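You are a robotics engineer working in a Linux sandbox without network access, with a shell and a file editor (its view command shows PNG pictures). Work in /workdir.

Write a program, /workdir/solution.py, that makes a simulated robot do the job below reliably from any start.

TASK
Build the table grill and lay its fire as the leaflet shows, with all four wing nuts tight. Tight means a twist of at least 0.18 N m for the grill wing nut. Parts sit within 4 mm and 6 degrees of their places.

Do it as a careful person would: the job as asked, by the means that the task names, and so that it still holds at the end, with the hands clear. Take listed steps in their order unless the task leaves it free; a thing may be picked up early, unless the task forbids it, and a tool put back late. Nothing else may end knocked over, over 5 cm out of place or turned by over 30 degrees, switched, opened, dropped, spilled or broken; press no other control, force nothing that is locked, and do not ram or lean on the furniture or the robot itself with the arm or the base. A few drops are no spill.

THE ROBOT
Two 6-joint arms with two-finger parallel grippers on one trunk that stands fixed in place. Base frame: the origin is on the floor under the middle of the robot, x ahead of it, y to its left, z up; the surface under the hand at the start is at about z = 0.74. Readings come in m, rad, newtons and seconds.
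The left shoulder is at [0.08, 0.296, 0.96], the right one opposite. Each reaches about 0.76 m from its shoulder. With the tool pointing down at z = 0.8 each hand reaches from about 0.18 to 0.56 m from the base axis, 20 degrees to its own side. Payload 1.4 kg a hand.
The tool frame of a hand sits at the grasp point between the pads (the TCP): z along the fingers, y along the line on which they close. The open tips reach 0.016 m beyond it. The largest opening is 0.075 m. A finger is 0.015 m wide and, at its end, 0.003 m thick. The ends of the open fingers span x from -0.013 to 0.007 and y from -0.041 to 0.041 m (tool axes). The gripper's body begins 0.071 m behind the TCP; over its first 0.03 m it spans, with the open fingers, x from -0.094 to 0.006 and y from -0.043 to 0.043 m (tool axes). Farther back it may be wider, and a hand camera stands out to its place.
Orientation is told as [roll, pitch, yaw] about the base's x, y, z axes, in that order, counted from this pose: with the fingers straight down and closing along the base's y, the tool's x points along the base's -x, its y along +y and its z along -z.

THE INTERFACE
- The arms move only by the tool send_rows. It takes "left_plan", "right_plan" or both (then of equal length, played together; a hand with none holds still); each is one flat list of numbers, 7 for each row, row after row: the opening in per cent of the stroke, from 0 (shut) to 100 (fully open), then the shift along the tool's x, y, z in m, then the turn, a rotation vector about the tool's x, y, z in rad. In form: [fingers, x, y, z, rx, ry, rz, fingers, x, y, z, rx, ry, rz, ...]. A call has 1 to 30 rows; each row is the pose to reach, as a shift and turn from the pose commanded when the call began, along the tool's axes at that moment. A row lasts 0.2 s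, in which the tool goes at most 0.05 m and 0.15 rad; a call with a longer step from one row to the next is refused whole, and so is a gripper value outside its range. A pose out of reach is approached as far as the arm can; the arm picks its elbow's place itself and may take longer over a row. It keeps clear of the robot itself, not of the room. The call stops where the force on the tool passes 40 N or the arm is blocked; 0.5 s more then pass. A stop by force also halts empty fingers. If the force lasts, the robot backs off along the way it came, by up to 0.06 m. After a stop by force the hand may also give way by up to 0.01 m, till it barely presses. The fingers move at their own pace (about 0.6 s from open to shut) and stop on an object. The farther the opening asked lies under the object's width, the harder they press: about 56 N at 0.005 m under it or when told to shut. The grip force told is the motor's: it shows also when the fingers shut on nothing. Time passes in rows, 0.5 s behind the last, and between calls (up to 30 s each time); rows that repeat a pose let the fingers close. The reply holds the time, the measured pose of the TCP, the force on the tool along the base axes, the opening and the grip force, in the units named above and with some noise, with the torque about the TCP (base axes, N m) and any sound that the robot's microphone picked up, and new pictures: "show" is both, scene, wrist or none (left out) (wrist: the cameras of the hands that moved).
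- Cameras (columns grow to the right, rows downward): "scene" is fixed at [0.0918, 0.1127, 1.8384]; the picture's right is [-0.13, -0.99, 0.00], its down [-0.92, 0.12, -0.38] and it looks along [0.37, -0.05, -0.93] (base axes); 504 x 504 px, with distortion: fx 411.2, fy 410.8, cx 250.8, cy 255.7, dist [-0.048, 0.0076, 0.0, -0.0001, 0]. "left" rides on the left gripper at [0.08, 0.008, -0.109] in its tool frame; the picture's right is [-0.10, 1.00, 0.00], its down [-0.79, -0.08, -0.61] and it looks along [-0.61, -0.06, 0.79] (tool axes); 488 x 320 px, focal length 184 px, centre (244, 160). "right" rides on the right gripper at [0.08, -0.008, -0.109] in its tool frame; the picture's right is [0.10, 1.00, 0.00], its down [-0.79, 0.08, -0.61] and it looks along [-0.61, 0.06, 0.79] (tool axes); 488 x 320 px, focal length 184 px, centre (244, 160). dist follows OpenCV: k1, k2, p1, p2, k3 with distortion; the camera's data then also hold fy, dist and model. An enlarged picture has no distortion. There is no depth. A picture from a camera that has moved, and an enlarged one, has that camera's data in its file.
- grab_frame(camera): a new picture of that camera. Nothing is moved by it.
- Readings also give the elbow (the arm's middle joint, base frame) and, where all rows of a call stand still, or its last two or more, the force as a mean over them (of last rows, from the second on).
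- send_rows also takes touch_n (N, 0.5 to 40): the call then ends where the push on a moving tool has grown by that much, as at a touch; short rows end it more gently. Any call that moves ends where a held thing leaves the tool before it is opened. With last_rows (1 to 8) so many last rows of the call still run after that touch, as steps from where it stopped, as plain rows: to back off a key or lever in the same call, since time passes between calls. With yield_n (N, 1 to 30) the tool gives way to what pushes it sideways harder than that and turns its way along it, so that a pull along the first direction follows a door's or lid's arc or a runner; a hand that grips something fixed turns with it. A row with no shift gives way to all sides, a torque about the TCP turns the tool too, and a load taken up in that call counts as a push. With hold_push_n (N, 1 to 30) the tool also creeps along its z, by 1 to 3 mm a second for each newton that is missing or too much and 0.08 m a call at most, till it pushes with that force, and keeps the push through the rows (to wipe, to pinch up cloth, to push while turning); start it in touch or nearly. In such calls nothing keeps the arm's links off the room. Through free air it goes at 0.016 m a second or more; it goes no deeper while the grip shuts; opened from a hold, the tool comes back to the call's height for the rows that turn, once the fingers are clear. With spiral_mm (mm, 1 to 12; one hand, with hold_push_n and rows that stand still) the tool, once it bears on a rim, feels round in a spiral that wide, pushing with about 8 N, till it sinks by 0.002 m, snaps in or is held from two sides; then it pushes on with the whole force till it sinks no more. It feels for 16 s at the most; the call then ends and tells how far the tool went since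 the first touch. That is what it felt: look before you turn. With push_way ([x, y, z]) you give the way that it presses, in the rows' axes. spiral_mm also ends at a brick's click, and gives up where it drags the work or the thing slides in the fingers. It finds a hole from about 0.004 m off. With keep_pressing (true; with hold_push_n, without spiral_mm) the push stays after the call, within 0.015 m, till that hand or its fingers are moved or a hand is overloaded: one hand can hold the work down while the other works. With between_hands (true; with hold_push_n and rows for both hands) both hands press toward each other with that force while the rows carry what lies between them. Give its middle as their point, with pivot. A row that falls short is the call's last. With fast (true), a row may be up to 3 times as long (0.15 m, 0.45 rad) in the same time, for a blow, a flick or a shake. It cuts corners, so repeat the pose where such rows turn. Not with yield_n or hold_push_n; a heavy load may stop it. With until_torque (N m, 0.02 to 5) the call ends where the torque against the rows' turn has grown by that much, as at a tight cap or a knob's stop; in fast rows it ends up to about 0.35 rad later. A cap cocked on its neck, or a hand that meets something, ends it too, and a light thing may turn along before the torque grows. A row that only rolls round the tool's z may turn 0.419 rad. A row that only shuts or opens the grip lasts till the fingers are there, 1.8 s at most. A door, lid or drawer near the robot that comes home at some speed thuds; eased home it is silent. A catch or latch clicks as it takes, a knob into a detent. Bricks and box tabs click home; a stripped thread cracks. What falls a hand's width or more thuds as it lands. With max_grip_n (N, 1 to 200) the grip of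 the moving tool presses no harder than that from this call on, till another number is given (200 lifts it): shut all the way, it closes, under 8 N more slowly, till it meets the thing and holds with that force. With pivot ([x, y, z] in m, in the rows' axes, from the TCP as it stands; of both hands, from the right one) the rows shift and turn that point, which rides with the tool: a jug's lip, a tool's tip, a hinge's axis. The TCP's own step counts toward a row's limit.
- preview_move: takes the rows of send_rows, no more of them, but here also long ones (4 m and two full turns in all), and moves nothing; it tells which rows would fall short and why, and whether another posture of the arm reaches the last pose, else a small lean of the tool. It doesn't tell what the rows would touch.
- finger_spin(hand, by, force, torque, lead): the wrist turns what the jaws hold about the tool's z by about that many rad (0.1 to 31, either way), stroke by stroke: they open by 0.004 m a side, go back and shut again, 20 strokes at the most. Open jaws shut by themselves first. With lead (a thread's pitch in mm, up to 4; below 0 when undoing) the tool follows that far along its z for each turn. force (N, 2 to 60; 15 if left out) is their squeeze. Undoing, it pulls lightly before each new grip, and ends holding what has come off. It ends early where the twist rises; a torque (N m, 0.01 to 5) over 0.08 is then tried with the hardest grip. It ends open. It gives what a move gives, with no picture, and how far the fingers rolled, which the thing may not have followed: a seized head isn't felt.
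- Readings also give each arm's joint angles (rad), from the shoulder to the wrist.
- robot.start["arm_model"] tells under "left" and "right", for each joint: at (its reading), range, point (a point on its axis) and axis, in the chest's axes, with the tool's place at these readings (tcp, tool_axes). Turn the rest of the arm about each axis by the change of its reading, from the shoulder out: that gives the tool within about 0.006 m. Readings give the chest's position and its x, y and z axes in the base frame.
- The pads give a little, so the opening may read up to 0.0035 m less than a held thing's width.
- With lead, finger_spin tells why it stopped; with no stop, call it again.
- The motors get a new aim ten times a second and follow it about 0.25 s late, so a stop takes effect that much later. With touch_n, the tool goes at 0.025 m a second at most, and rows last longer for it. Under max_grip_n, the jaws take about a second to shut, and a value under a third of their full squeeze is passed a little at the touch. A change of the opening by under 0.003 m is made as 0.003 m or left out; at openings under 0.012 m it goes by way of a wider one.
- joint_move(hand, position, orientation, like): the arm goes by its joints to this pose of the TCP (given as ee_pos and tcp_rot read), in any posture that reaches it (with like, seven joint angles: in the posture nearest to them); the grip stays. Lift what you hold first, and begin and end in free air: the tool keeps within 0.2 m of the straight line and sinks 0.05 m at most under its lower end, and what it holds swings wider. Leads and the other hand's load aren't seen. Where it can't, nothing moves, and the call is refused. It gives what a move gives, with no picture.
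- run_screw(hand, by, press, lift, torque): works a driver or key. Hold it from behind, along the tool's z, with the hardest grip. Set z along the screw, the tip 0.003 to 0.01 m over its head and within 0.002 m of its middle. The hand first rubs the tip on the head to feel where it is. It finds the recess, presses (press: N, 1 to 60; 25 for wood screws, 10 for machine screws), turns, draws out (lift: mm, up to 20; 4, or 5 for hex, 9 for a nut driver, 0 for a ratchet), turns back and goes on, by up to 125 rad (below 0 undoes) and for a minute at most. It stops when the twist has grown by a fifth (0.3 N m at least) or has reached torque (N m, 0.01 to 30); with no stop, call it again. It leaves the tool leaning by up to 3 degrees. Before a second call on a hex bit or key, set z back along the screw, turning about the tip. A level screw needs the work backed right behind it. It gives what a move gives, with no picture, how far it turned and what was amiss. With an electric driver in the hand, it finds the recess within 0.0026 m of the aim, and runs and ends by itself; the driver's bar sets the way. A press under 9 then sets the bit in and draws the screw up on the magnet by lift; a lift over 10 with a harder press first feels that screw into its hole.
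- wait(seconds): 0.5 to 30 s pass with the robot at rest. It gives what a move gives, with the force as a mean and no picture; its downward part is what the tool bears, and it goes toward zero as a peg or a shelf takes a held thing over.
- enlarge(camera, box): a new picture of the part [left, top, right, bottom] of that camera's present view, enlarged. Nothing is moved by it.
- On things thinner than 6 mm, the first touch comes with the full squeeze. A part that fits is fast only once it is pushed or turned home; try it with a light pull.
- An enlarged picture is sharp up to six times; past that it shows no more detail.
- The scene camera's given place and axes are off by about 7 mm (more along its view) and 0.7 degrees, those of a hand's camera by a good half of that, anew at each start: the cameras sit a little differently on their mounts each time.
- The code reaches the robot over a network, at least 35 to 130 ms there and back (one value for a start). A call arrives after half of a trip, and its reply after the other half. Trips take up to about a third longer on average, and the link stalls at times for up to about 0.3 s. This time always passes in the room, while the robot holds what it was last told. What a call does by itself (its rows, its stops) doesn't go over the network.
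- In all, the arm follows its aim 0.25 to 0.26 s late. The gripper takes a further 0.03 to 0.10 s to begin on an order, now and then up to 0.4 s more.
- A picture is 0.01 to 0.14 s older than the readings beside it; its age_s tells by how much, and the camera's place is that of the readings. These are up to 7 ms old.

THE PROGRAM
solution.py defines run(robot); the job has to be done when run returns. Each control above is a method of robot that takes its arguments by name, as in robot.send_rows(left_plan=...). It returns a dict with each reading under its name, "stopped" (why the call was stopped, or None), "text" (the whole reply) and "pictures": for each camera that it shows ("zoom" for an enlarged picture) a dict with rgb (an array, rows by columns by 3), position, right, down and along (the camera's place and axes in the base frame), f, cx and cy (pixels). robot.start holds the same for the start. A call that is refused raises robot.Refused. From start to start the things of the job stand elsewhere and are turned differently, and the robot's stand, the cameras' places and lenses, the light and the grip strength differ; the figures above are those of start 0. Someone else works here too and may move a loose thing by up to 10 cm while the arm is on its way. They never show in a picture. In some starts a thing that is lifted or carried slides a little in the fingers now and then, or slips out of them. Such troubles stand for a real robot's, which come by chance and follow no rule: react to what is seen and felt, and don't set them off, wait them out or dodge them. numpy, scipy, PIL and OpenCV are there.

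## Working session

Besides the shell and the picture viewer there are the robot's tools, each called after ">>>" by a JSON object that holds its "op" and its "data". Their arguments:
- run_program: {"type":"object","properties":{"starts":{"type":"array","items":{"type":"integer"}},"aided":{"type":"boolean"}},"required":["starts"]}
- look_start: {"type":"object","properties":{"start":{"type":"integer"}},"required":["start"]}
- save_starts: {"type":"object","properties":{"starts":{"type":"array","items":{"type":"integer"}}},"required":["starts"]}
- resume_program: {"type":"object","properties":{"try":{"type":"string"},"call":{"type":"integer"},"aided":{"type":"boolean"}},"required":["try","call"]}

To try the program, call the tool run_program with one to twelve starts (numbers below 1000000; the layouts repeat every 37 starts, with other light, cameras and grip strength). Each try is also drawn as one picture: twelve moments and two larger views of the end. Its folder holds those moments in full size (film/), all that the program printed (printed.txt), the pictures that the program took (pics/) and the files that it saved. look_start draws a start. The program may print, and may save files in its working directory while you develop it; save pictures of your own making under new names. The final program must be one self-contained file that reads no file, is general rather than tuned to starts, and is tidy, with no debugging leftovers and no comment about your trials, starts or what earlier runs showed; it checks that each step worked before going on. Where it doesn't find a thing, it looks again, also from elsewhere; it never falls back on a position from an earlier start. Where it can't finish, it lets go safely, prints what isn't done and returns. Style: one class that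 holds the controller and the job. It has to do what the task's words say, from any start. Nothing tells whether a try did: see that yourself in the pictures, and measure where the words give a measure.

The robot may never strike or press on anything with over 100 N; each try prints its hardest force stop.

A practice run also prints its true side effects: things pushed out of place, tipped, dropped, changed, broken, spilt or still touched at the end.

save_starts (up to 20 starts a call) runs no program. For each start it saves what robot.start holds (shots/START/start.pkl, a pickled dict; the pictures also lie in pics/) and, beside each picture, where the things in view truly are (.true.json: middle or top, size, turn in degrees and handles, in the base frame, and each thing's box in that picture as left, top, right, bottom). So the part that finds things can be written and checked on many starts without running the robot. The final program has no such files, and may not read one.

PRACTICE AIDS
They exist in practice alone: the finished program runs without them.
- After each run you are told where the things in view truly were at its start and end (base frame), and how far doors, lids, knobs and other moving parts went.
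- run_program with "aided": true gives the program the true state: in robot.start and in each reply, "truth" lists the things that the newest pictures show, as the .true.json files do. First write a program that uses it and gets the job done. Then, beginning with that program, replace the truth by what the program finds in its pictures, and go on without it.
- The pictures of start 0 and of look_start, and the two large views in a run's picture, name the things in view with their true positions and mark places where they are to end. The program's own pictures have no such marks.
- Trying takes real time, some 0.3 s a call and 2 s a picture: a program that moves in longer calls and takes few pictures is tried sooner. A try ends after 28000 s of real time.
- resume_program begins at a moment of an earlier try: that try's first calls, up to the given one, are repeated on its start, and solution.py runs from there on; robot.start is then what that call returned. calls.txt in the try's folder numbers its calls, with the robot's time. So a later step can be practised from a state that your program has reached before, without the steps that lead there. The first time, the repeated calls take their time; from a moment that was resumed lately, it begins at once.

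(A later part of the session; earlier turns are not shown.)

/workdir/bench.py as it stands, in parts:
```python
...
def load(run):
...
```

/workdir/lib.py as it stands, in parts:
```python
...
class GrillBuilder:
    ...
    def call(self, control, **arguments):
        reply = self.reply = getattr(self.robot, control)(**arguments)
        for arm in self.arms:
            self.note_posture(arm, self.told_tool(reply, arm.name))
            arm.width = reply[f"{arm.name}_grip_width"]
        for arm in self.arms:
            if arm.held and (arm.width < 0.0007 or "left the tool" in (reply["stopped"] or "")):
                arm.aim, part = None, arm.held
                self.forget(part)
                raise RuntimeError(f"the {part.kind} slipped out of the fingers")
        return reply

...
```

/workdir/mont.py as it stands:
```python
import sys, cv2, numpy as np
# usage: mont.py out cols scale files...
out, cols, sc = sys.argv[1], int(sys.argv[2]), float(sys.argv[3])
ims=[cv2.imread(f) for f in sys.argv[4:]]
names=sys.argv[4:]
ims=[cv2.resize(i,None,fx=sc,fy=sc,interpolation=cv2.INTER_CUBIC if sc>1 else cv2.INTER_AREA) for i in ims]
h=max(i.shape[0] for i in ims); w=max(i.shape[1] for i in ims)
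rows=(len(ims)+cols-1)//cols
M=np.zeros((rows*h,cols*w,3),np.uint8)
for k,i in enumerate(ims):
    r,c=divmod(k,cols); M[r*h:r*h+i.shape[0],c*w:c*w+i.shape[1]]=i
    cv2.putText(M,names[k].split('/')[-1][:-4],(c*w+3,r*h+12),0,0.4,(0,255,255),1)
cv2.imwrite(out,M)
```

```bash
cd /workdir; for s in 0 2 7 8; do echo "--- $s"; grep -E "TROUBLE|FORGET|ADOPT|DRAG|RELAY|DONE|STOP|failed" runs/039_start$s/log.txt | awk 'NR>0' | sed 's/  */ /g; s/\[ /[/g; s/RuntimeError//' | grep -v "^[0-9] \|^1[0-9] " | cut -c1-190 | head -42; done
```

```text
--- 0
73 99s FORGET pan 15 [373.3 306. 781.3]
73 99s TROUBLE pan ('the pan slipped out of the fingers') ['shift_on', 'mount', 'take', 'take', 'move', 'drive', 'send', 'send', 'call']
81 106s ADOPT pan [376.8 299.9 741.8] up 1.0
116 130s == CHECKPOINT DONE pan real 223 cpu 24
127 145s RELAY to [340. 0.] -90
324 278s TROUBLE leg ('the left arm cannot reach its aim') ['shift_on', 'mount', 'take', 'take', 'move']
325 279s RELAY to [340. 0.] 90
445 365s == CHECKPOINT DONE leg real 714 cpu 41
572 433s == CHECKPOINT DONE bowl real 894 cpu 46
662 503s == CHECKPOINT DONE handle real 1027 cpu 51
1171 1097s TROUBLE nut ('a wing nut was lost from sight') ['tighten', 'find_wings', 'find_wings']
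1181 1115s TROUBLE nut ('a wing nut was lost from sight') ['tighten', 'find_wings', 'find_wings']
1191 1133s FORGET nut 29 [516.6 153.1 830.6]
1191 1133s TROUBLE nut ('the nut does not sit in its place') ['tighten', 'find_wings', 'find_wings', 'inspect']
1423 1250s set_in failed ('the nut does not go in')
1627 1338s set_in failed ('the nut does not go in')
1627 1338s TROUBLE nut ('the nut does not go in') ['shift_on', 'mount', 'set_in', 'set_in', 'enter']
1628 1340s TROUBLE in recover ('there is no room to set the nut down') ['put_aside']
1629 1343s TROUBLE in recover ('there is no room to set the nut down') ['put_aside']
1630 1346s TROUBLE in recover ('there is no room to set the nut down') ['put_aside']
1631 1348s TROUBLE in recover ('there is no room to set the nut down') ['put_aside']
1632 1352s TROUBLE in recover ('there is no room to set the nut down') ['put_aside']
1633 1355s TROUBLE in recover ('there is no room to set the nut down') ['put_aside']
1634 1358s TROUBLE in recover ('there is no room to set the nut down') ['put_aside']
1635 1361s TROUBLE in recover ('there is no room to set the nut down') ['put_aside']
1636 1364s TROUBLE in recover ('there is no room to set the nut down') ['put_aside']
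--- 2
125 160s == CHECKPOINT DONE pan real 255 cpu 24
419 320s TROUBLE leg ('the left arm cannot reach its aim') ['shift_on', 'mount', 'take', 'take', 'move']
420 321s RELAY to [360. 0.] -150
428 335s FORGET leg 22 [362.1 -1.8 740. ]
428 335s TROUBLE leg ('the leg is not where it was') ['shift_on', 'mount', 'take', 'take', 'approach']
437 350s ADOPT leg [362. -8.9 747.9] up 0.0
437 350s DRAG leg 34 right [362. -8.8] by [18.5 7.7 0. ] z [0. 0. -100.] x [-74.8 -66.4 -0. ]
449 367s DRAG leg 34 left [360.3 -9.6] by [18.5 7.7 0. ] z [0. -0. -100.] x [-62.5 78. -0. ]
463 396s DRAG leg 34 left [362.5 -8.1] by [18.5 7.7 0. ] z [0. -0. -100.] x [-63. 77.6 -0. ]
478 426s DRAG leg 34 left [362.6 -7.9] by [18.5 7.7 0. ] z [0. -0. -100.] x [-63.1 77.6 -0. ]
496 458s DRAG leg 34 left [369.8 -4.6] by [-120.1 49.7 0. ] z [-0. -0. -100.] x [-0. 100. -0.]
508 483s FORGET leg 34 [267.5 20.2 748. ]
514 494s FORGET handle 24 [303.3 -39.3 740. ]
514 494s ADOPT handle [252.2 -27.4 740.4] up 1.0
519 496s ADOPT leg [308.2 11. 748. ] up 0.0
519 496s DRAG leg 36 left [308.2 11. ] by [20. 0. 0.] z [0. -0. -100.] x [-57.3 82. -0. ]
535 527s DRAG leg 36 left [308.6 11.1] by [20. 0. 0.] z [0. -0. -100.] x [-57.3 81.9 -0. ]
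551 557s DRAG leg 36 left [308.8 11.2] by [20. 0. 0.] z [0. -0. -100.] x [-57.4 81.9 -0. ]
567 588s DRAG leg 36 left [309. 11.2] by [20. 0. 0.] z [0. -0. -100.] x [-57.4 81.9 -0. ]
583 618s DRAG leg 36 left [309.3 10.8] by [20. 0. 0.] z [0. -0. -100.] x [-57.4 81.9 -0. ]
598 648s DRAG leg 36 left [309.5 10.8] by [20. 0. 0.] z [0. -0. -100.] x [-57.4 81.9 -0. ]
613 678s DRAG leg 36 left [309.7 11. ] by [20. 0. 0.] z [0. -0. -100.] x [-57.5 81.8 -0. ]
630 710s DRAG leg 36 left [309.8 10.9] by [20. 0. 0.] z [0. -0. -100.] x [-57.5 81.8 -0. ]
644 738s DRAG leg 36 left [309.9 10.7] by [20. 0. 0.] z [0. -0. -100.] x [-57.5 81.8 -0. ]
662 770s DRAG leg 36 left [309.9 10.7] by [20. 0. 0.] z [0. -0. -100.] x [-57.5 81.8 -0. ]
677 800s DRAG leg 36 left [310.1 10.6] by [20. 0. 0.] z [0. -0. -100.] x [-57.5 81.8 -0. ]
694 831s DRAG leg 36 left [310.5 11.2] by [20. 0. 0.] z [0. -0. -100.] x [-57.7 81.7 -0. ]
723 883s RELAY to [340. 0.] 150
772 922s == CHECKPOINT DONE leg real 1433 cpu 75
838 956s == CHECKPOINT DONE bowl real 1505 cpu 79
958 1017s == CHECKPOINT DONE handle real 1652 cpu 84
1560 1804s == CHECKPOINT DONE nut real 3693 cpu 113
1573 1827s TROUBLE grate ('the fingers missed the grate') ['shift_on', 'take', 'take', 'grasp']
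1580 1833s FORGET grate 14 [617.5 -156.2 740. ]
1580 1833s TROUBLE grate ('the grate is not where it was') ['shift_on', 'take', 'take', 'approach']
1602 1860s FORGET shield stand 16 [582.1 46.4 739.9]
1664 1931s ADOPT grate [678.7 44.3 755.4] up -1.0
1664 1931s DRAG grate 37 left [677. 51.1] by [-57.4 -138.6 0. ] z [52.4 -21.1 -82.5] x [-37.4 -92.7 -0. ]
1668 1947s FORGET grate 37 [677. 51.1 755. ]
1668 1947s TROUBLE grate ('the grate is not where it was') ['shift_on', 'drag', 'drag', 'approach']
1676 1962s FORGET leg stand 18 [582.5 213.2 739.9]
1686 1971s ADOPT shield stand [582.1 44.9 739.9] up 1.0
--- 7
106 124s == CHECKPOINT DONE pan real 212 cpu 23
115 137s RELAY to [320. -20.] 180
193 207s RELAY to [320. -20.] -150
244 266s RELAY to [320. -20.] -150
289 307s RELAY to [320. -20.] -150
436 389s == CHECKPOINT DONE leg real 714 cpu 42
463 411s RELAY to [500. 320.] 90
613 497s == CHECKPOINT DONE bowl real 980 cpu 51
721 576s == CHECKPOINT DONE handle real 1142 cpu 58
1221 1277s == CHECKPOINT DONE nut real 2995 cpu 84
1221 1277s DRAG grate 14 right [692.2 -335.1] by [-101.6 42.1 0. ] z [56.4 -3.1 -82.5] x [-5.5 -99.8 -0. ]
1255 1320s RELAY to [443. -37.5] 20
1273 1344s TROUBLE grate ('the fingers missed the grate') ['shift_on', 'mount', 'take', 'take', 'grasp']
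1277 1360s FORGET grate 14 [440. -33.5 811.4]
1277 1360s TROUBLE grate ('the grate is not where it was') ['shift_on', 'mount', 'take', 'take', 'approach']
1278 1367s STOP out of reach
1300 1390s FORGET shield stand 16 [581.3 -111.3 739.9]
1316 1410s FORGET lighter 32 [361. -516.8 740. ]
1421 1522s TROUBLE grate ('the grate is not found') []
1445 1554s FORGET log 26 [326.9 -462.7 740. ]
1550 1666s TROUBLE grate ('the grate is not found') []
1679 1808s TROUBLE grate ('the grate is not found') []
1808 1952s TROUBLE grate ('the grate is not found') []
1896 2058s FORGET log 25 [348.1 -314.1 740. ]
1896 2058s ADOPT grate [196. -336.2 755.4] up -1.0
1896 2058s ADOPT log [329.9 -462.3 740. ] up 1.0
1896 2058s ADOPT log [202.8 -413.6 740.4] up 1.0
1896 2058s DRAG grate 34 right [201.6 -336.2] by [37. 15.3 0. ] z [-19.9 -0. -98. ] x [0. 100. -0.]
1898 2064s FORGET grate 34 [201.6 -336.2 755. ]
1898 2064s TROUBLE grate ('the grate is not where it was') ['shift_on', 'drag', 'drag', 'approach']
1905 2068s FORGET log 35 [329.9 -462.2 740. ]
1905 2068s FORGET log 36 [202.3 -413.8 740. ]
1905 2068s ADOPT grate [311.3 -381.5 739.6] up 1.0
1905 2068s ADOPT log [351.8 -311.9 740.1] up 1.0
1915 2073s ADOPT shield stand [582.1 -112.3 739.8] up 1.0
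1915 2073s ADOPT lighter [360.8 -516.3 740. ] up 1.0
1967 2122s == CHECKPOINT DONE grate real 4479 cpu 255
2051 2192s ADOPT log [315.5 -475.4 739.7] up 1.0
2099 2226s == CHECKPOINT DONE log real 4689 cpu 268
2188 2292s == CHECKPOINT DONE lighter real 4818 cpu 275
2216 2320s == CHECKPOINT DONE rack real 4876 cpu 280
2235 2341s STOP stopped in row 4 (right hand): the force on the tool passed its limit at 40 N (the readings are from after the stop); the commanded pose is now the measured one
--- 8
248 205s set_in failed ('the pan does not go in')
420 290s set_in failed ('the pan does not go in')
420 290s TROUBLE pan ('the pan does not go in') ['shift_on', 'mount', 'set_in', 'set_in', 'enter']
421 291s RELAY to [380. 380.] -30
470 326s == CHECKPOINT DONE pan real 674 cpu 37
535 379s RELAY to [340. 0.] -90
609 435s RELAY to [340. 0.] 180
681 491s RELAY to [340. 0.] 180
722 543s == CHECKPOINT DONE leg real 1091 cpu 55
839 618s == CHECKPOINT DONE bowl real 1258 cpu 60
927 694s == CHECKPOINT DONE handle real 1410 cpu 66
989 765s TROUBLE nut ('the right arm cannot reach its aim') ['tighten', 'travel']
991 768s TROUBLE nut ('the right arm cannot reach its aim') ['tighten', 'travel']
993 771s TROUBLE nut ('the right arm cannot reach its aim') ['tighten', 'travel']
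995 774s TROUBLE nut ('the right arm cannot reach its aim') ['tighten', 'travel']
997 777s TROUBLE nut ('the right arm cannot reach its aim') ['tighten', 'travel']
999 779s TROUBLE nut ('the right arm cannot reach its aim') ['tighten', 'travel']
1001 782s TROUBLE nut ('the right arm cannot reach its aim') ['tighten', 'travel']
```

```bash
cd /workdir; awk '$1>=1120 && $1<=1260' runs/039_start0/log.txt | grep -v "see nudge\|see plate" | sed 's/  */ /g; s/\[ /[/g' | cut -c1-170 | head -90
```

```text
1120 1049s see nut 29 0.81 91 [0. -0. 0.1 0.3 0.3 -1. ] m0.2
1120 1049s see leg 21 0.00 0 [0. 0. 0. 0. 0. 0.] m0.0
1120 1049s lower [0. 0. 2.] -> [-5.8 -0.5 10.8 1.5 -3. -8.9] F2 
1123 1051s see nut 29 0.85 91 [0. -0. 0.1 0.6 0.6 -1. ] m0.2
1123 1051s see leg 21 0.00 0 [0. 0. 0. 0. 0. 0.] m0.0
1128 1054s see nut 29 0.83 91 [-0. 0. 0. 1.2 0.7 -1.1] m0.2
1128 1054s see leg 21 0.00 0 [0. 0. 0. 0. 0. 0.] m0.0
1134 1058s see nut 29 0.82 92 [-0. 0.1 0. 0.5 0.3 -0.4] m0.3
1134 1058s see leg 21 0.00 0 [0. 0. 0. 0. 0. 0.] m0.0
1134 1058s lower [3. 0.3 2. ] -> [-3.6 -0.4 10.8 5. -0.3 -4.1] F1 
1137 1060s see nut 29 0.84 91 [0. 0. 0.1 0.7 0.7 -1.1] m0.2
1137 1060s see leg 21 0.00 0 [0. 0. 0. 0. 0. 0.] m0.0
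1142 1062s see nut 29 0.85 91 [-0. 0. 0.1 0.5 -0.1 -1.2] m0.3
1142 1062s see leg 21 0.00 0 [0. 0. 0. 0. 0. 0.] m0.0
1148 1066s see nut 29 0.83 91 [-0. 0.1 0.1 0.6 -0.1 -0.6] m0.4
1148 1066s see leg 21 0.00 0 [0. 0. 0. 0. 0. 0.] m0.0
1148 1066s lower [3. 0.7 2. ] -> [1.1 -0.2 7.7 2. -10.4 -3.8] F-1 
1151 1068s see nut 29 0.82 91 [-0. 0.1 0.1 0.1 0.1 -0.6] m0.3
1151 1068s see leg 21 0.00 0 [0. 0. 0. 0. 0. 0.] m0.0
1151 1068s lower [0. 0. 4.] -> [0.6 0.2 5.8 3.6 -6.5 5.1] F3 
1156 1072s see nut 29 0.86 93 [-0.2 -0.1 -0.3 2. 1. -2.4] m0.3
1156 1072s sitting [('nut', 0.86, True)]
1156 1072s RESULT [-0.2 0.5 5.8 1.7 0.8 2.7] 
1156 1072s == CHECKPOINT piece nut real 2303 cpu 101
1158 1073s see nut 29 0.81 118 [0.1 -0.2 0.1 1.6 -0.2 1.1] m0.3
1158 1073s see wings [-0.4 0.1 5.8] yaw -29
1163 1082s stroke l tilt 0.1 1.05>-2.06 at -2.06 sum 0.0 w 33 T 0.04 h 5.8 [-5.3 -1.2 -5.7] False
1166 1086s see nut 29 0.35 118 [0.9 0.7 -0.7 -1.7 1.4 -0.3] m1.5
1166 1086s see nut 29 0.46 112 [-1.2 -1.4 1.5 0.9 -0.3 33. ] m1.4
1169 1093s see nut 29 0.44 56 [-0.1 -0.7 0.1 1.9 -0.4 16.9] m0.9
1169 1093s sitting [('nut', 0.44, False)]
1171 1097s see nut 29 0.49 68 [0.2 -0.3 -0. 0.6 0.7 -3.3] m0.4
1171 1097s sitting [('nut', 0.49, False)]
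1171 1097s TROUBLE nut RuntimeError('a wing nut was lost from sight') ['tighten', 'find_wings', 'find_wings']
1173 1100s == CHECKPOINT recovered real 2355 cpu 103
1175 1103s see nut 29 0.39 122 [0.5 -0.6 0.5 1.3 1.3 24.5] m1.1
1175 1103s see nut 29 0.44 117 [1.4 -3.2 1.5 1.8 1.5 -7. ] m2.2
1179 1111s see nut 29 0.40 58 [0.2 -0.1 -0.1 0.6 0.3 -9. ] m0.3
1179 1111s sitting [('nut', 0.4, False)]
1181 1115s see nut 29 0.49 69 [0.2 -0.4 -0.1 0.4 0.5 10.8] m0.5
1181 1115s sitting [('nut', 0.49, False)]
1181 1115s TROUBLE nut RuntimeError('a wing nut was lost from sight') ['tighten', 'find_wings', 'find_wings']
1183 1118s == CHECKPOINT recovered real 2376 cpu 104
1185 1121s see nut 29 0.39 118 [0.9 -1. 0.8 2.4 1. -41.9] m1.8
1185 1121s see nut 29 0.42 117 [1.6 -3.3 0.6 2.2 -0.9 53.4] m2.2
1189 1129s see nut 29 0.40 58 [0. -0.2 -0.1 0.5 -0.1 35.5] m0.5
1189 1129s sitting [('nut', 0.4, False)]
1191 1133s see nut 29 0.43 69 [-0.1 -0.3 0.1 1.1 -0. -6.2] m0.4
1191 1133s sitting [('nut', 0.43, False)]
1191 1133s FORGET nut 29 [516.6 153.1 830.6]
1191 1133s TROUBLE nut RuntimeError('the nut does not sit in its place') ['tighten', 'find_wings', 'find_wings', 'inspect']
1193 1135s scan [516.6 153.1]
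1198 1138s see shield stand 16 0.58 156 [-0.1 0.6 0.1 0.4 -0. -0.6] m0.9
1198 1138s see leg stand 18 0.78 201 [2.8 -0.3 1.2 0.8 -3.4 -0.6] m0.5
1205 1144s == CHECKPOINT recovered real 2416 cpu 106
1205 1144s PLAN nut 31 left cost 0.8 seat [-100. 55.] pad [0. 0. 12.] tilt -0 yaws 50 60 54 54 lean 0.00 from [455.7 561. ]
1207 1149s see nut 31 0.80 157 [0.1 0.3 -0.4 0.2 -0.9 5.8] m0.3
1209 1150s see nut 31 0.67 207 [-1.9 1.3 -0.4 3.9 0.5 8.7] m1.7
1211 1151s see nut 31 0.64 210 [-1.3 -0.1 -0.9 1.3 1.9 3.1] m1.1
1218 1158s see nut 31 0.66 174 [0.2 2.9 2.6 12.3 -14.2 8.3] m3.3
1218 1158s held [-4.1 -0. -5.4 14.1 -46.6 -7.5] w33.1
1223 1161s see nut 31 0.78 93 [-0. 0.2 0.1 0.2 -1. -0.3] m0.5
1223 1161s see leg 21 0.35 21 [0.1 0. -0.1 0.5 -0.1 -0.1] m0.3
1228 1162s see nut 31 0.78 94 [0. 0.1 0.1 0.7 -0.8 0.2] m0.4
1228 1162s see leg 21 0.38 16 [0.1 0. 0. 0.1 -0.7 -0.3] m0.1
1235 1166s see nut 31 0.79 95 [0. 0. 0.1 1.6 0.5 0.3] m0.3
1235 1166s see leg 21 0.00 0 [0. 0. 0. 0. 0. 0.] m0.0
1243 1170s see nut 31 0.82 93 [-0. 0.1 0. 0.7 0.1 -0.5] m0.4
1243 1170s see leg 21 0.58 20 [0.1 0. -0.1 0. 1. -0. ] m0.5
1243 1170s lower [0. 0. 2.] -> [8.6 -4.9 16. -28.3 -57.1 2.9] F2 
1248 1172s see nut 31 0.85 93 [0. 0.1 0. -0. -0.4 -0.3] m0.3
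1248 1172s see leg 21 0.00 0 [0. 0. 0. 0. 0. 0.] m0.0
1255 1175s see nut 31 0.84 93 [-0. 0.1 0. 0.8 -0. -0.5] m0.3
1255 1175s see leg 21 0.00 0 [0. 0. 0. 0. 0. 0.] m0.0
```

```bash
cd /workdir/runs/039_start0; python3 ../../mont.py /workdir/v/b.jpg 3 0.8 o/1156.jpg o/1158.jpg o/1166.jpg o/1169.jpg o/1175.jpg o/1211.jpg; grep -E "^11(59|6[0-5]) " calls.log | cut -c1-260; grep "stroke" log.txt | sed 's/  */ /g; s/\[ /[/g' | cut -c1-130 | awk 'NR%3==1' | head -20
```

```text
1159 1074.7 send_rows {'left_plan': 3} None [2.3, -1.1, 0.8] [-0.05, 0.09, 0.05] 0.0477 0.0 ["left joints allow a turn about the tool's z of: [3.491, -0.698]"]
1160 1075.4 send_rows {'left_plan': 1} None [10.8, -3.6, 0.2] [-0.04, 0.12, -0.02] 0.0477 0.1 ["left joints allow a turn about the tool's z of: [3.491, -0.698]"]
1161 1076.2 send_rows {'left_plan': 1} None [0.3, -0.2, -3.7] [-0.05, -0.05, -0.02] 0.0477 0.0 ["left joints allow a turn about the tool's z of: [3.491, -0.698]"]
1162 1077.6 send_rows {'left_plan': 1, 'max_grip_n': 200} None [2.9, -0.8, -0.1] [-0.03, 0.08, -0.02] 0.0329 56.3 ["left joints allow a turn about the tool's z of: [3.491, -0.698]"]
1163 1082.0 send_rows {'left_plan': 11, 'fast': np.True_, 'until_torque': 0.22} None [11.5, -4.5, 2.6] [0.0, 0.11, 0.04] 0.0329 55.6 ["left joints allow a turn about the tool's z of: [0.175, -3.84]"]
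1164 1082.8 send_rows {'left_plan': 1} None [5.9, -1.6, -0.2] [0.03, -0.04, -0.05] 0.0479 0.0 ["left joints allow a turn about the tool's z of: [0.175, -3.84]"]
1165 1085.5 send_rows {'left_plan': 11, 'fast': True} None [-2.3, 0.1, -0.7] [-0.03, -0.11, -0.06] 0.0479 0.0 ["left joints allow a turn about the tool's z of: [3.491, -0.698]"]
735 593s stroke r tilt 0.4 1.59>-0.70 at -0.69 sum 0.0 w 15 T 0.12 h 6.2 [-0.2 -1.3 1.3] False
757 619s stroke r tilt 0.4 0.88>-0.70 at -0.69 sum 5.4 w 33 T 0.13 h 5.6 [1.3 -0.2 0.3] False
781 648s stroke r tilt 0.4 0.88>-0.70 at -0.69 sum 10.2 w 15 T 0.13 h 5.1 [0.5 -1. -0.3] False
804 675s stroke r tilt 0.4 0.93>-0.70 at -0.69 sum 14.9 w 33 T 0.11 h 4.3 [0.6 -0.7 0. ] False
824 701s stroke r tilt 0.4 0.89>-0.70 at -0.69 sum 19.6 w 15 T 0.10 h 3.9 [-0.8 -1. -3.9] False
843 726s stroke r tilt 0.4 0.94>-0.70 at -0.69 sum 24.4 w 33 T 0.11 h 2.9 [-0.7 -0.3 -2.6] False
862 750s stroke r tilt 0.4 0.92>-0.70 at -0.69 sum 29.2 w 15 T 0.02 h 2.3 [-0.3 -0.9 -0.6] False
883 777s stroke r tilt 0.4 0.93>-0.70 at -0.69 sum 34.0 w 33 T 0.11 h 1.4 [1. -1.3 1. ] False
999 890s stroke r tilt 0.0 2.10>-1.05 at -1.04 sum 0.0 w 15 T 0.11 h 6.2 [-0.9 0.2 -1.8] False
1022 922s stroke r tilt 0.0 2.09>-1.06 at -1.05 sum 9.4 w 15 T 0.12 h 4.7 [0.3 1.4 1.3] False
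1043 952s stroke r tilt 0.0 2.12>-1.04 at -1.03 sum 18.9 w 15 T 0.08 h 3.3 [0.1 -0.2 -0.6] False
1065 980s stroke r tilt 0.0 2.11>-1.03 at -1.03 sum 28.3 w 15 T 0.12 h 2.1 [0. -0.3 -1.1] False
1089 1018s stroke r tilt 0.0 2.14>-1.01 at 1.37 sum 37.7 w 15 T 0.40 h 0.3 [0.1 0.1 -1.3] True
```

View /workdir/v/b.jpg

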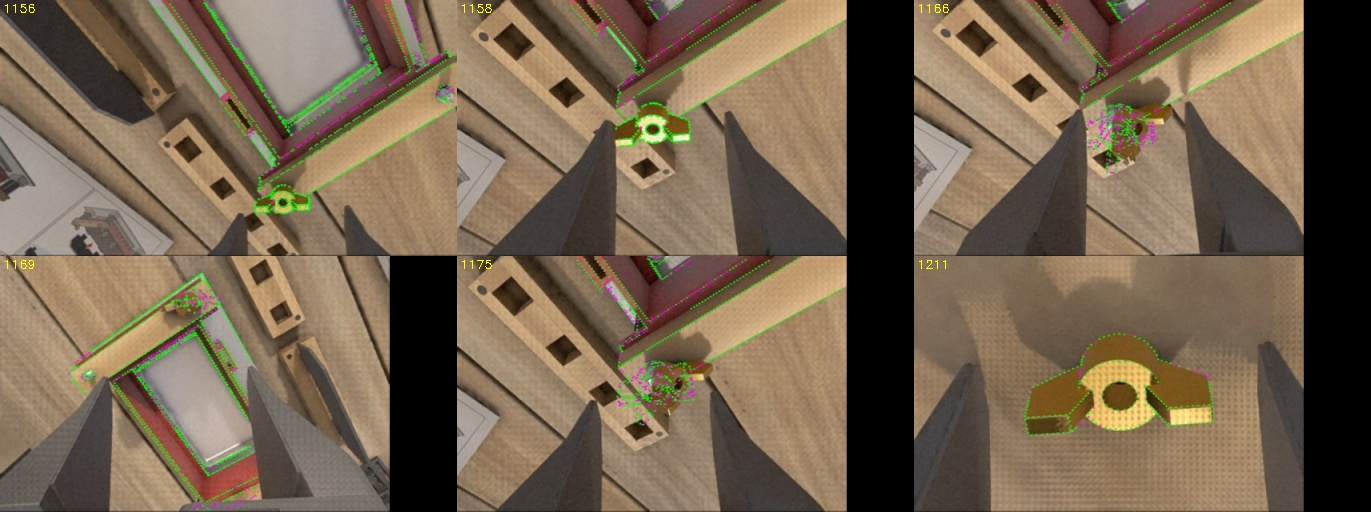

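```bash
cd /workdir/runs/039_start0; awk '$1>=1090 && $1<=1165' log.txt | grep "nudge\|lower\|PLAN" | sed 's/  */ /g; s/\[ /[/g' | cut -c1-150; python3 - <<'EOF'
import pickle,sys,numpy as np,glob
sys.path.insert(0,'/workdir')
np.set_printoptions(precision=1,suppress=True,linewidth=200)
for s,c in((0,1156),(2,1560),(7,1221),(8,927)):
    st,n,start=pickle.load(open(f'/workdir/runs/039_start{s}/ck/{c}.pkl','rb'))
    for a in st['arms']: print(s,a.name,'fric',a.friction*1000,'bias',a.bias*1000,'q',a.joints.q*57.3)
EOF
```

```text
1092 1021s PLAN nut 29 left cost 0.8 seat [-100. 55.] pad [0. 0. 12.] tilt 0 yaws 87 60 54 54 lean 0.00 from [392.7 413.3]
1100 1035s see nudge [-0.2 -1.4 -0.5] -> [0.2 0.2 0.3] [12.1 -1.7 2.2 -2.7 -16.3 12. ]
1110 1043s see nudge [-3.3 -2.5 7.9] -> [-6.6 -1.2 -1.8] [-3.2 2.3 33.1 -22.5 9.9 8.3]
1111 1044s see nudge [-6.6 -1.2 -1.8] -> [-8.2 -0.8 -2.3] [-2.6 -22.4 40.7 -29.7 7.1 3.8]
1112 1045s see nudge [-8.2 -0.8 -2.3] -> [-7.9 0. -0.3] [0.7 -19. 25.5 -21. 2.9 0.4]
1115 1046s see nudge [-7.4 0.8 -1.3] -> [-6. 1.2 -1.1] [-0.6 -8. 12.7 -16.6 5.9 0.1]
1116 1046s see nudge [-6. 1.2 -1.1] -> [-6.2 0. -1.2] [-1.6 -15.4 28.3 -26.8 -2.1 0.9]
1117 1047s see nudge [-6.2 0. -1.2] -> [-6.1 0.5 -1.1] [-1.3 -16.6 28.4 -26.1 6.3 1.8]
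1120 1049s lower [0. 0. 2.] -> [-5.8 -0.5 10.8 1.5 -3. -8.9] F2 
1124 1052s see nudge [-5.3 -1.3 3.8] -> [-6.3 -0.7 -3.5] [-3.1 4.4 19.4 -19.9 9.3 -0.4]
1125 1053s see nudge [-6.3 -0.7 -3.5] -> [-6.9 0.4 -2.7] [-2.1 -14.7 21.2 -13.9 10.3 1.4]
1126 1054s see nudge [-6.9 0.4 -2.7] -> [-6. 0.7 -1.3] [-0.7 -17.1 24.1 -23. 4.5 0.7]
1129 1055s see nudge [-6.6 1.9 -2.8] -> [-5.8 0.5 -1.5] [0.7 -6.3 7.6 -9.8 -7.2 -0.4]
1130 1055s see nudge [-5.8 0.5 -1.5] -> [-4.8 1.1 -1. ] [-1. -13.1 20. -20.7 7.2 -0.2]
1131 1056s see nudge [-4.8 1.1 -1. ] -> [-6.4 0.5 -4.5] [-0.1 -6.2 26.2 -21.7 -4.7 0.4]
1134 1058s lower [3. 0.3 2. ] -> [-3.6 -0.4 10.8 5. -0.3 -4.1] F1 
1138 1061s see nudge [-6.5 -0.2 0. ] -> [-4.5 -1. -3.3] [-3. -7.9 25.8 -34.9 5.2 1.1]
1139 1061s see nudge [-4.5 -1. -3.3] -> [-4.9 -1.4 -3.1] [-1.2 0.8 -2.3 3.4 0.7 1.3]
1140 1062s see nudge [-4.9 -1.4 -3.1] -> [-4.5 -0.5 -3.3] [0.9 -1.6 3.3 -2.5 3.3 6.9]
1143 1063s see nudge [-5. -0.4 -4. ] -> [-4. 0.4 -3.3] [-1.1 -1. -2.3 -0.3 9. 0.4]
1144 1064s see nudge [-4. 0.4 -3.3] -> [-4.5 0.4 -3.8] [-0.1 0.5 1.1 0.6 -0.3 0.2]
1145 1065s see nudge [-4.5 0.4 -3.8] -> [-4.4 0.7 -3.6] [-0.7 0.5 -2.2 1.7 3.1 -1.5]
1148 1066s lower [3. 0.7 2. ] -> [1.1 -0.2 7.7 2. -10.4 -3.8] F-1 
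1151 1068s lower [0. 0. 4.] -> [0.6 0.2 5.8 3.6 -6.5 5.1] F3 
1160 1075s see nudge [-8.7 -0.9 -3.4] -> [-7.7 -1.1 -7.2] [-4.5 -3.6 20.2 -26.9 12.9 2.4]
1161 1076s see nudge [-7.7 -1.1 -7.2] -> [-9. 0.7 -6.5] [-2.8 -2.9 1.2 6.5 15.8 -1. ]
0 left fric [ 5.2  8.5  8.2  9.7 10.2  8.1] bias [ -2.7 -11.3 -12.7  11.1   0.1  14.3] q [-13.6  48.3 -32.9 -18.5  -0.   72.8]
0 right fric [ 7.2 17.4  6.4  5.3  7.   8.6] bias [ 3.3 -1.8 -0.1  0.8  3.4 -2. ] q [-85.9  10.9   4.  -16.1  -0.7  -0.1]
2 left fric [ 3.2 17.9  9.2  7.5  9.1  6.1] bias [ 0.4 -2.5  1.9  2.4  0.9  0.4] q [ -2.   27.2   5.5 -34.9  -2.5  59.3]
2 right fric [ 3.9 11.2  6.1  9.3  9.2  4.5] bias [ 0.3 -0.4 -2.3  5.6 -0.7 -0.7] q [-86.   11.3   4.9 -16.3   0.2   0.2]
7 left fric [ 6.5 17.6  7.4  8.7  8.7  8.8] bias [-3.2 -0.6 -3.1  1.  -2.2 -0.5] q [-38.7  41.3 -16.5 -23.1  -2.2  12.1]
7 right fric [ 4.5 16.3  8.1  7.9 10.7  6.6] bias [-0.8  0.3 -3.6  4.   1.4 -1.1] q [-85.8  11.2   4.3 -15.9  -0.   -0.1]
8 left fric [ 3.6 15.6 10.2 10.2  7.4  7.6] bias [ 2.3 -2.9  2.1 -3.3  1.2 -2.1] q [-17.   49.3 -31.7 -26.5   1.7   7.1]
8 right fric [ 4.9 13.5  6.2  8.3  9.1  6.6] bias [-0.5  1.  -3.5 -0.8  0.   1.3] q [-86.   10.8   5.2 -16.3   0.1   0.1]
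```

```bash
cd /workdir; ls; wc -l src/*
```

```text
__pycache__
b1.py
b2.py
b3.py
b4.py
b5.py
b6.py
b7.py
bench.py
cal0.pkl
cal2.pkl
cal4.pkl
cal5.pkl
cand
closeups.py
cu.pkl
dev.py
dev2.py
ed.py
geo.py
kin.py
lay
lg.sh
lib.py
mk.py
mont.py
parfit.py
parts.py
pics
plan.pkl
runs
shots
solution.py
src
start0
t1.py
t10.py
t11.py
t12.py
t13.py
t14.py
t15.py
t16.py
t17.py
t18.py
t19.py
t2.py
t20.py
t21.py
t22.py
t23.py
t24.py
t25.py
t26.py
t27.py
t28.py
t29.py
t3.py
t4.py
t5.py
t6.py
t7.py
t8.py
t9.py
v
viz.py
   189 src/1_geometry.py
   125 src/2_parts.py
   303 src/3_vision.py
   170 src/4_arm.py
   385 src/5_job.py
   171 src/6_find.py
   192 src/7_plan.py
   438 src/8_work.py
   118 src/dev_base.py
     5 src/dev_cal.py
     4 src/dev_show.py
    23 src/dev_x1.py
    19 src/dev_x2.py
     3 src/dev_x3.py
    20 src/dev_x4.py
    18 src/dev_x5.py
    15 src/dev_x6.py
    27 src/dev_x7.py
     3 src/dev_x8.py
  2228 total
```

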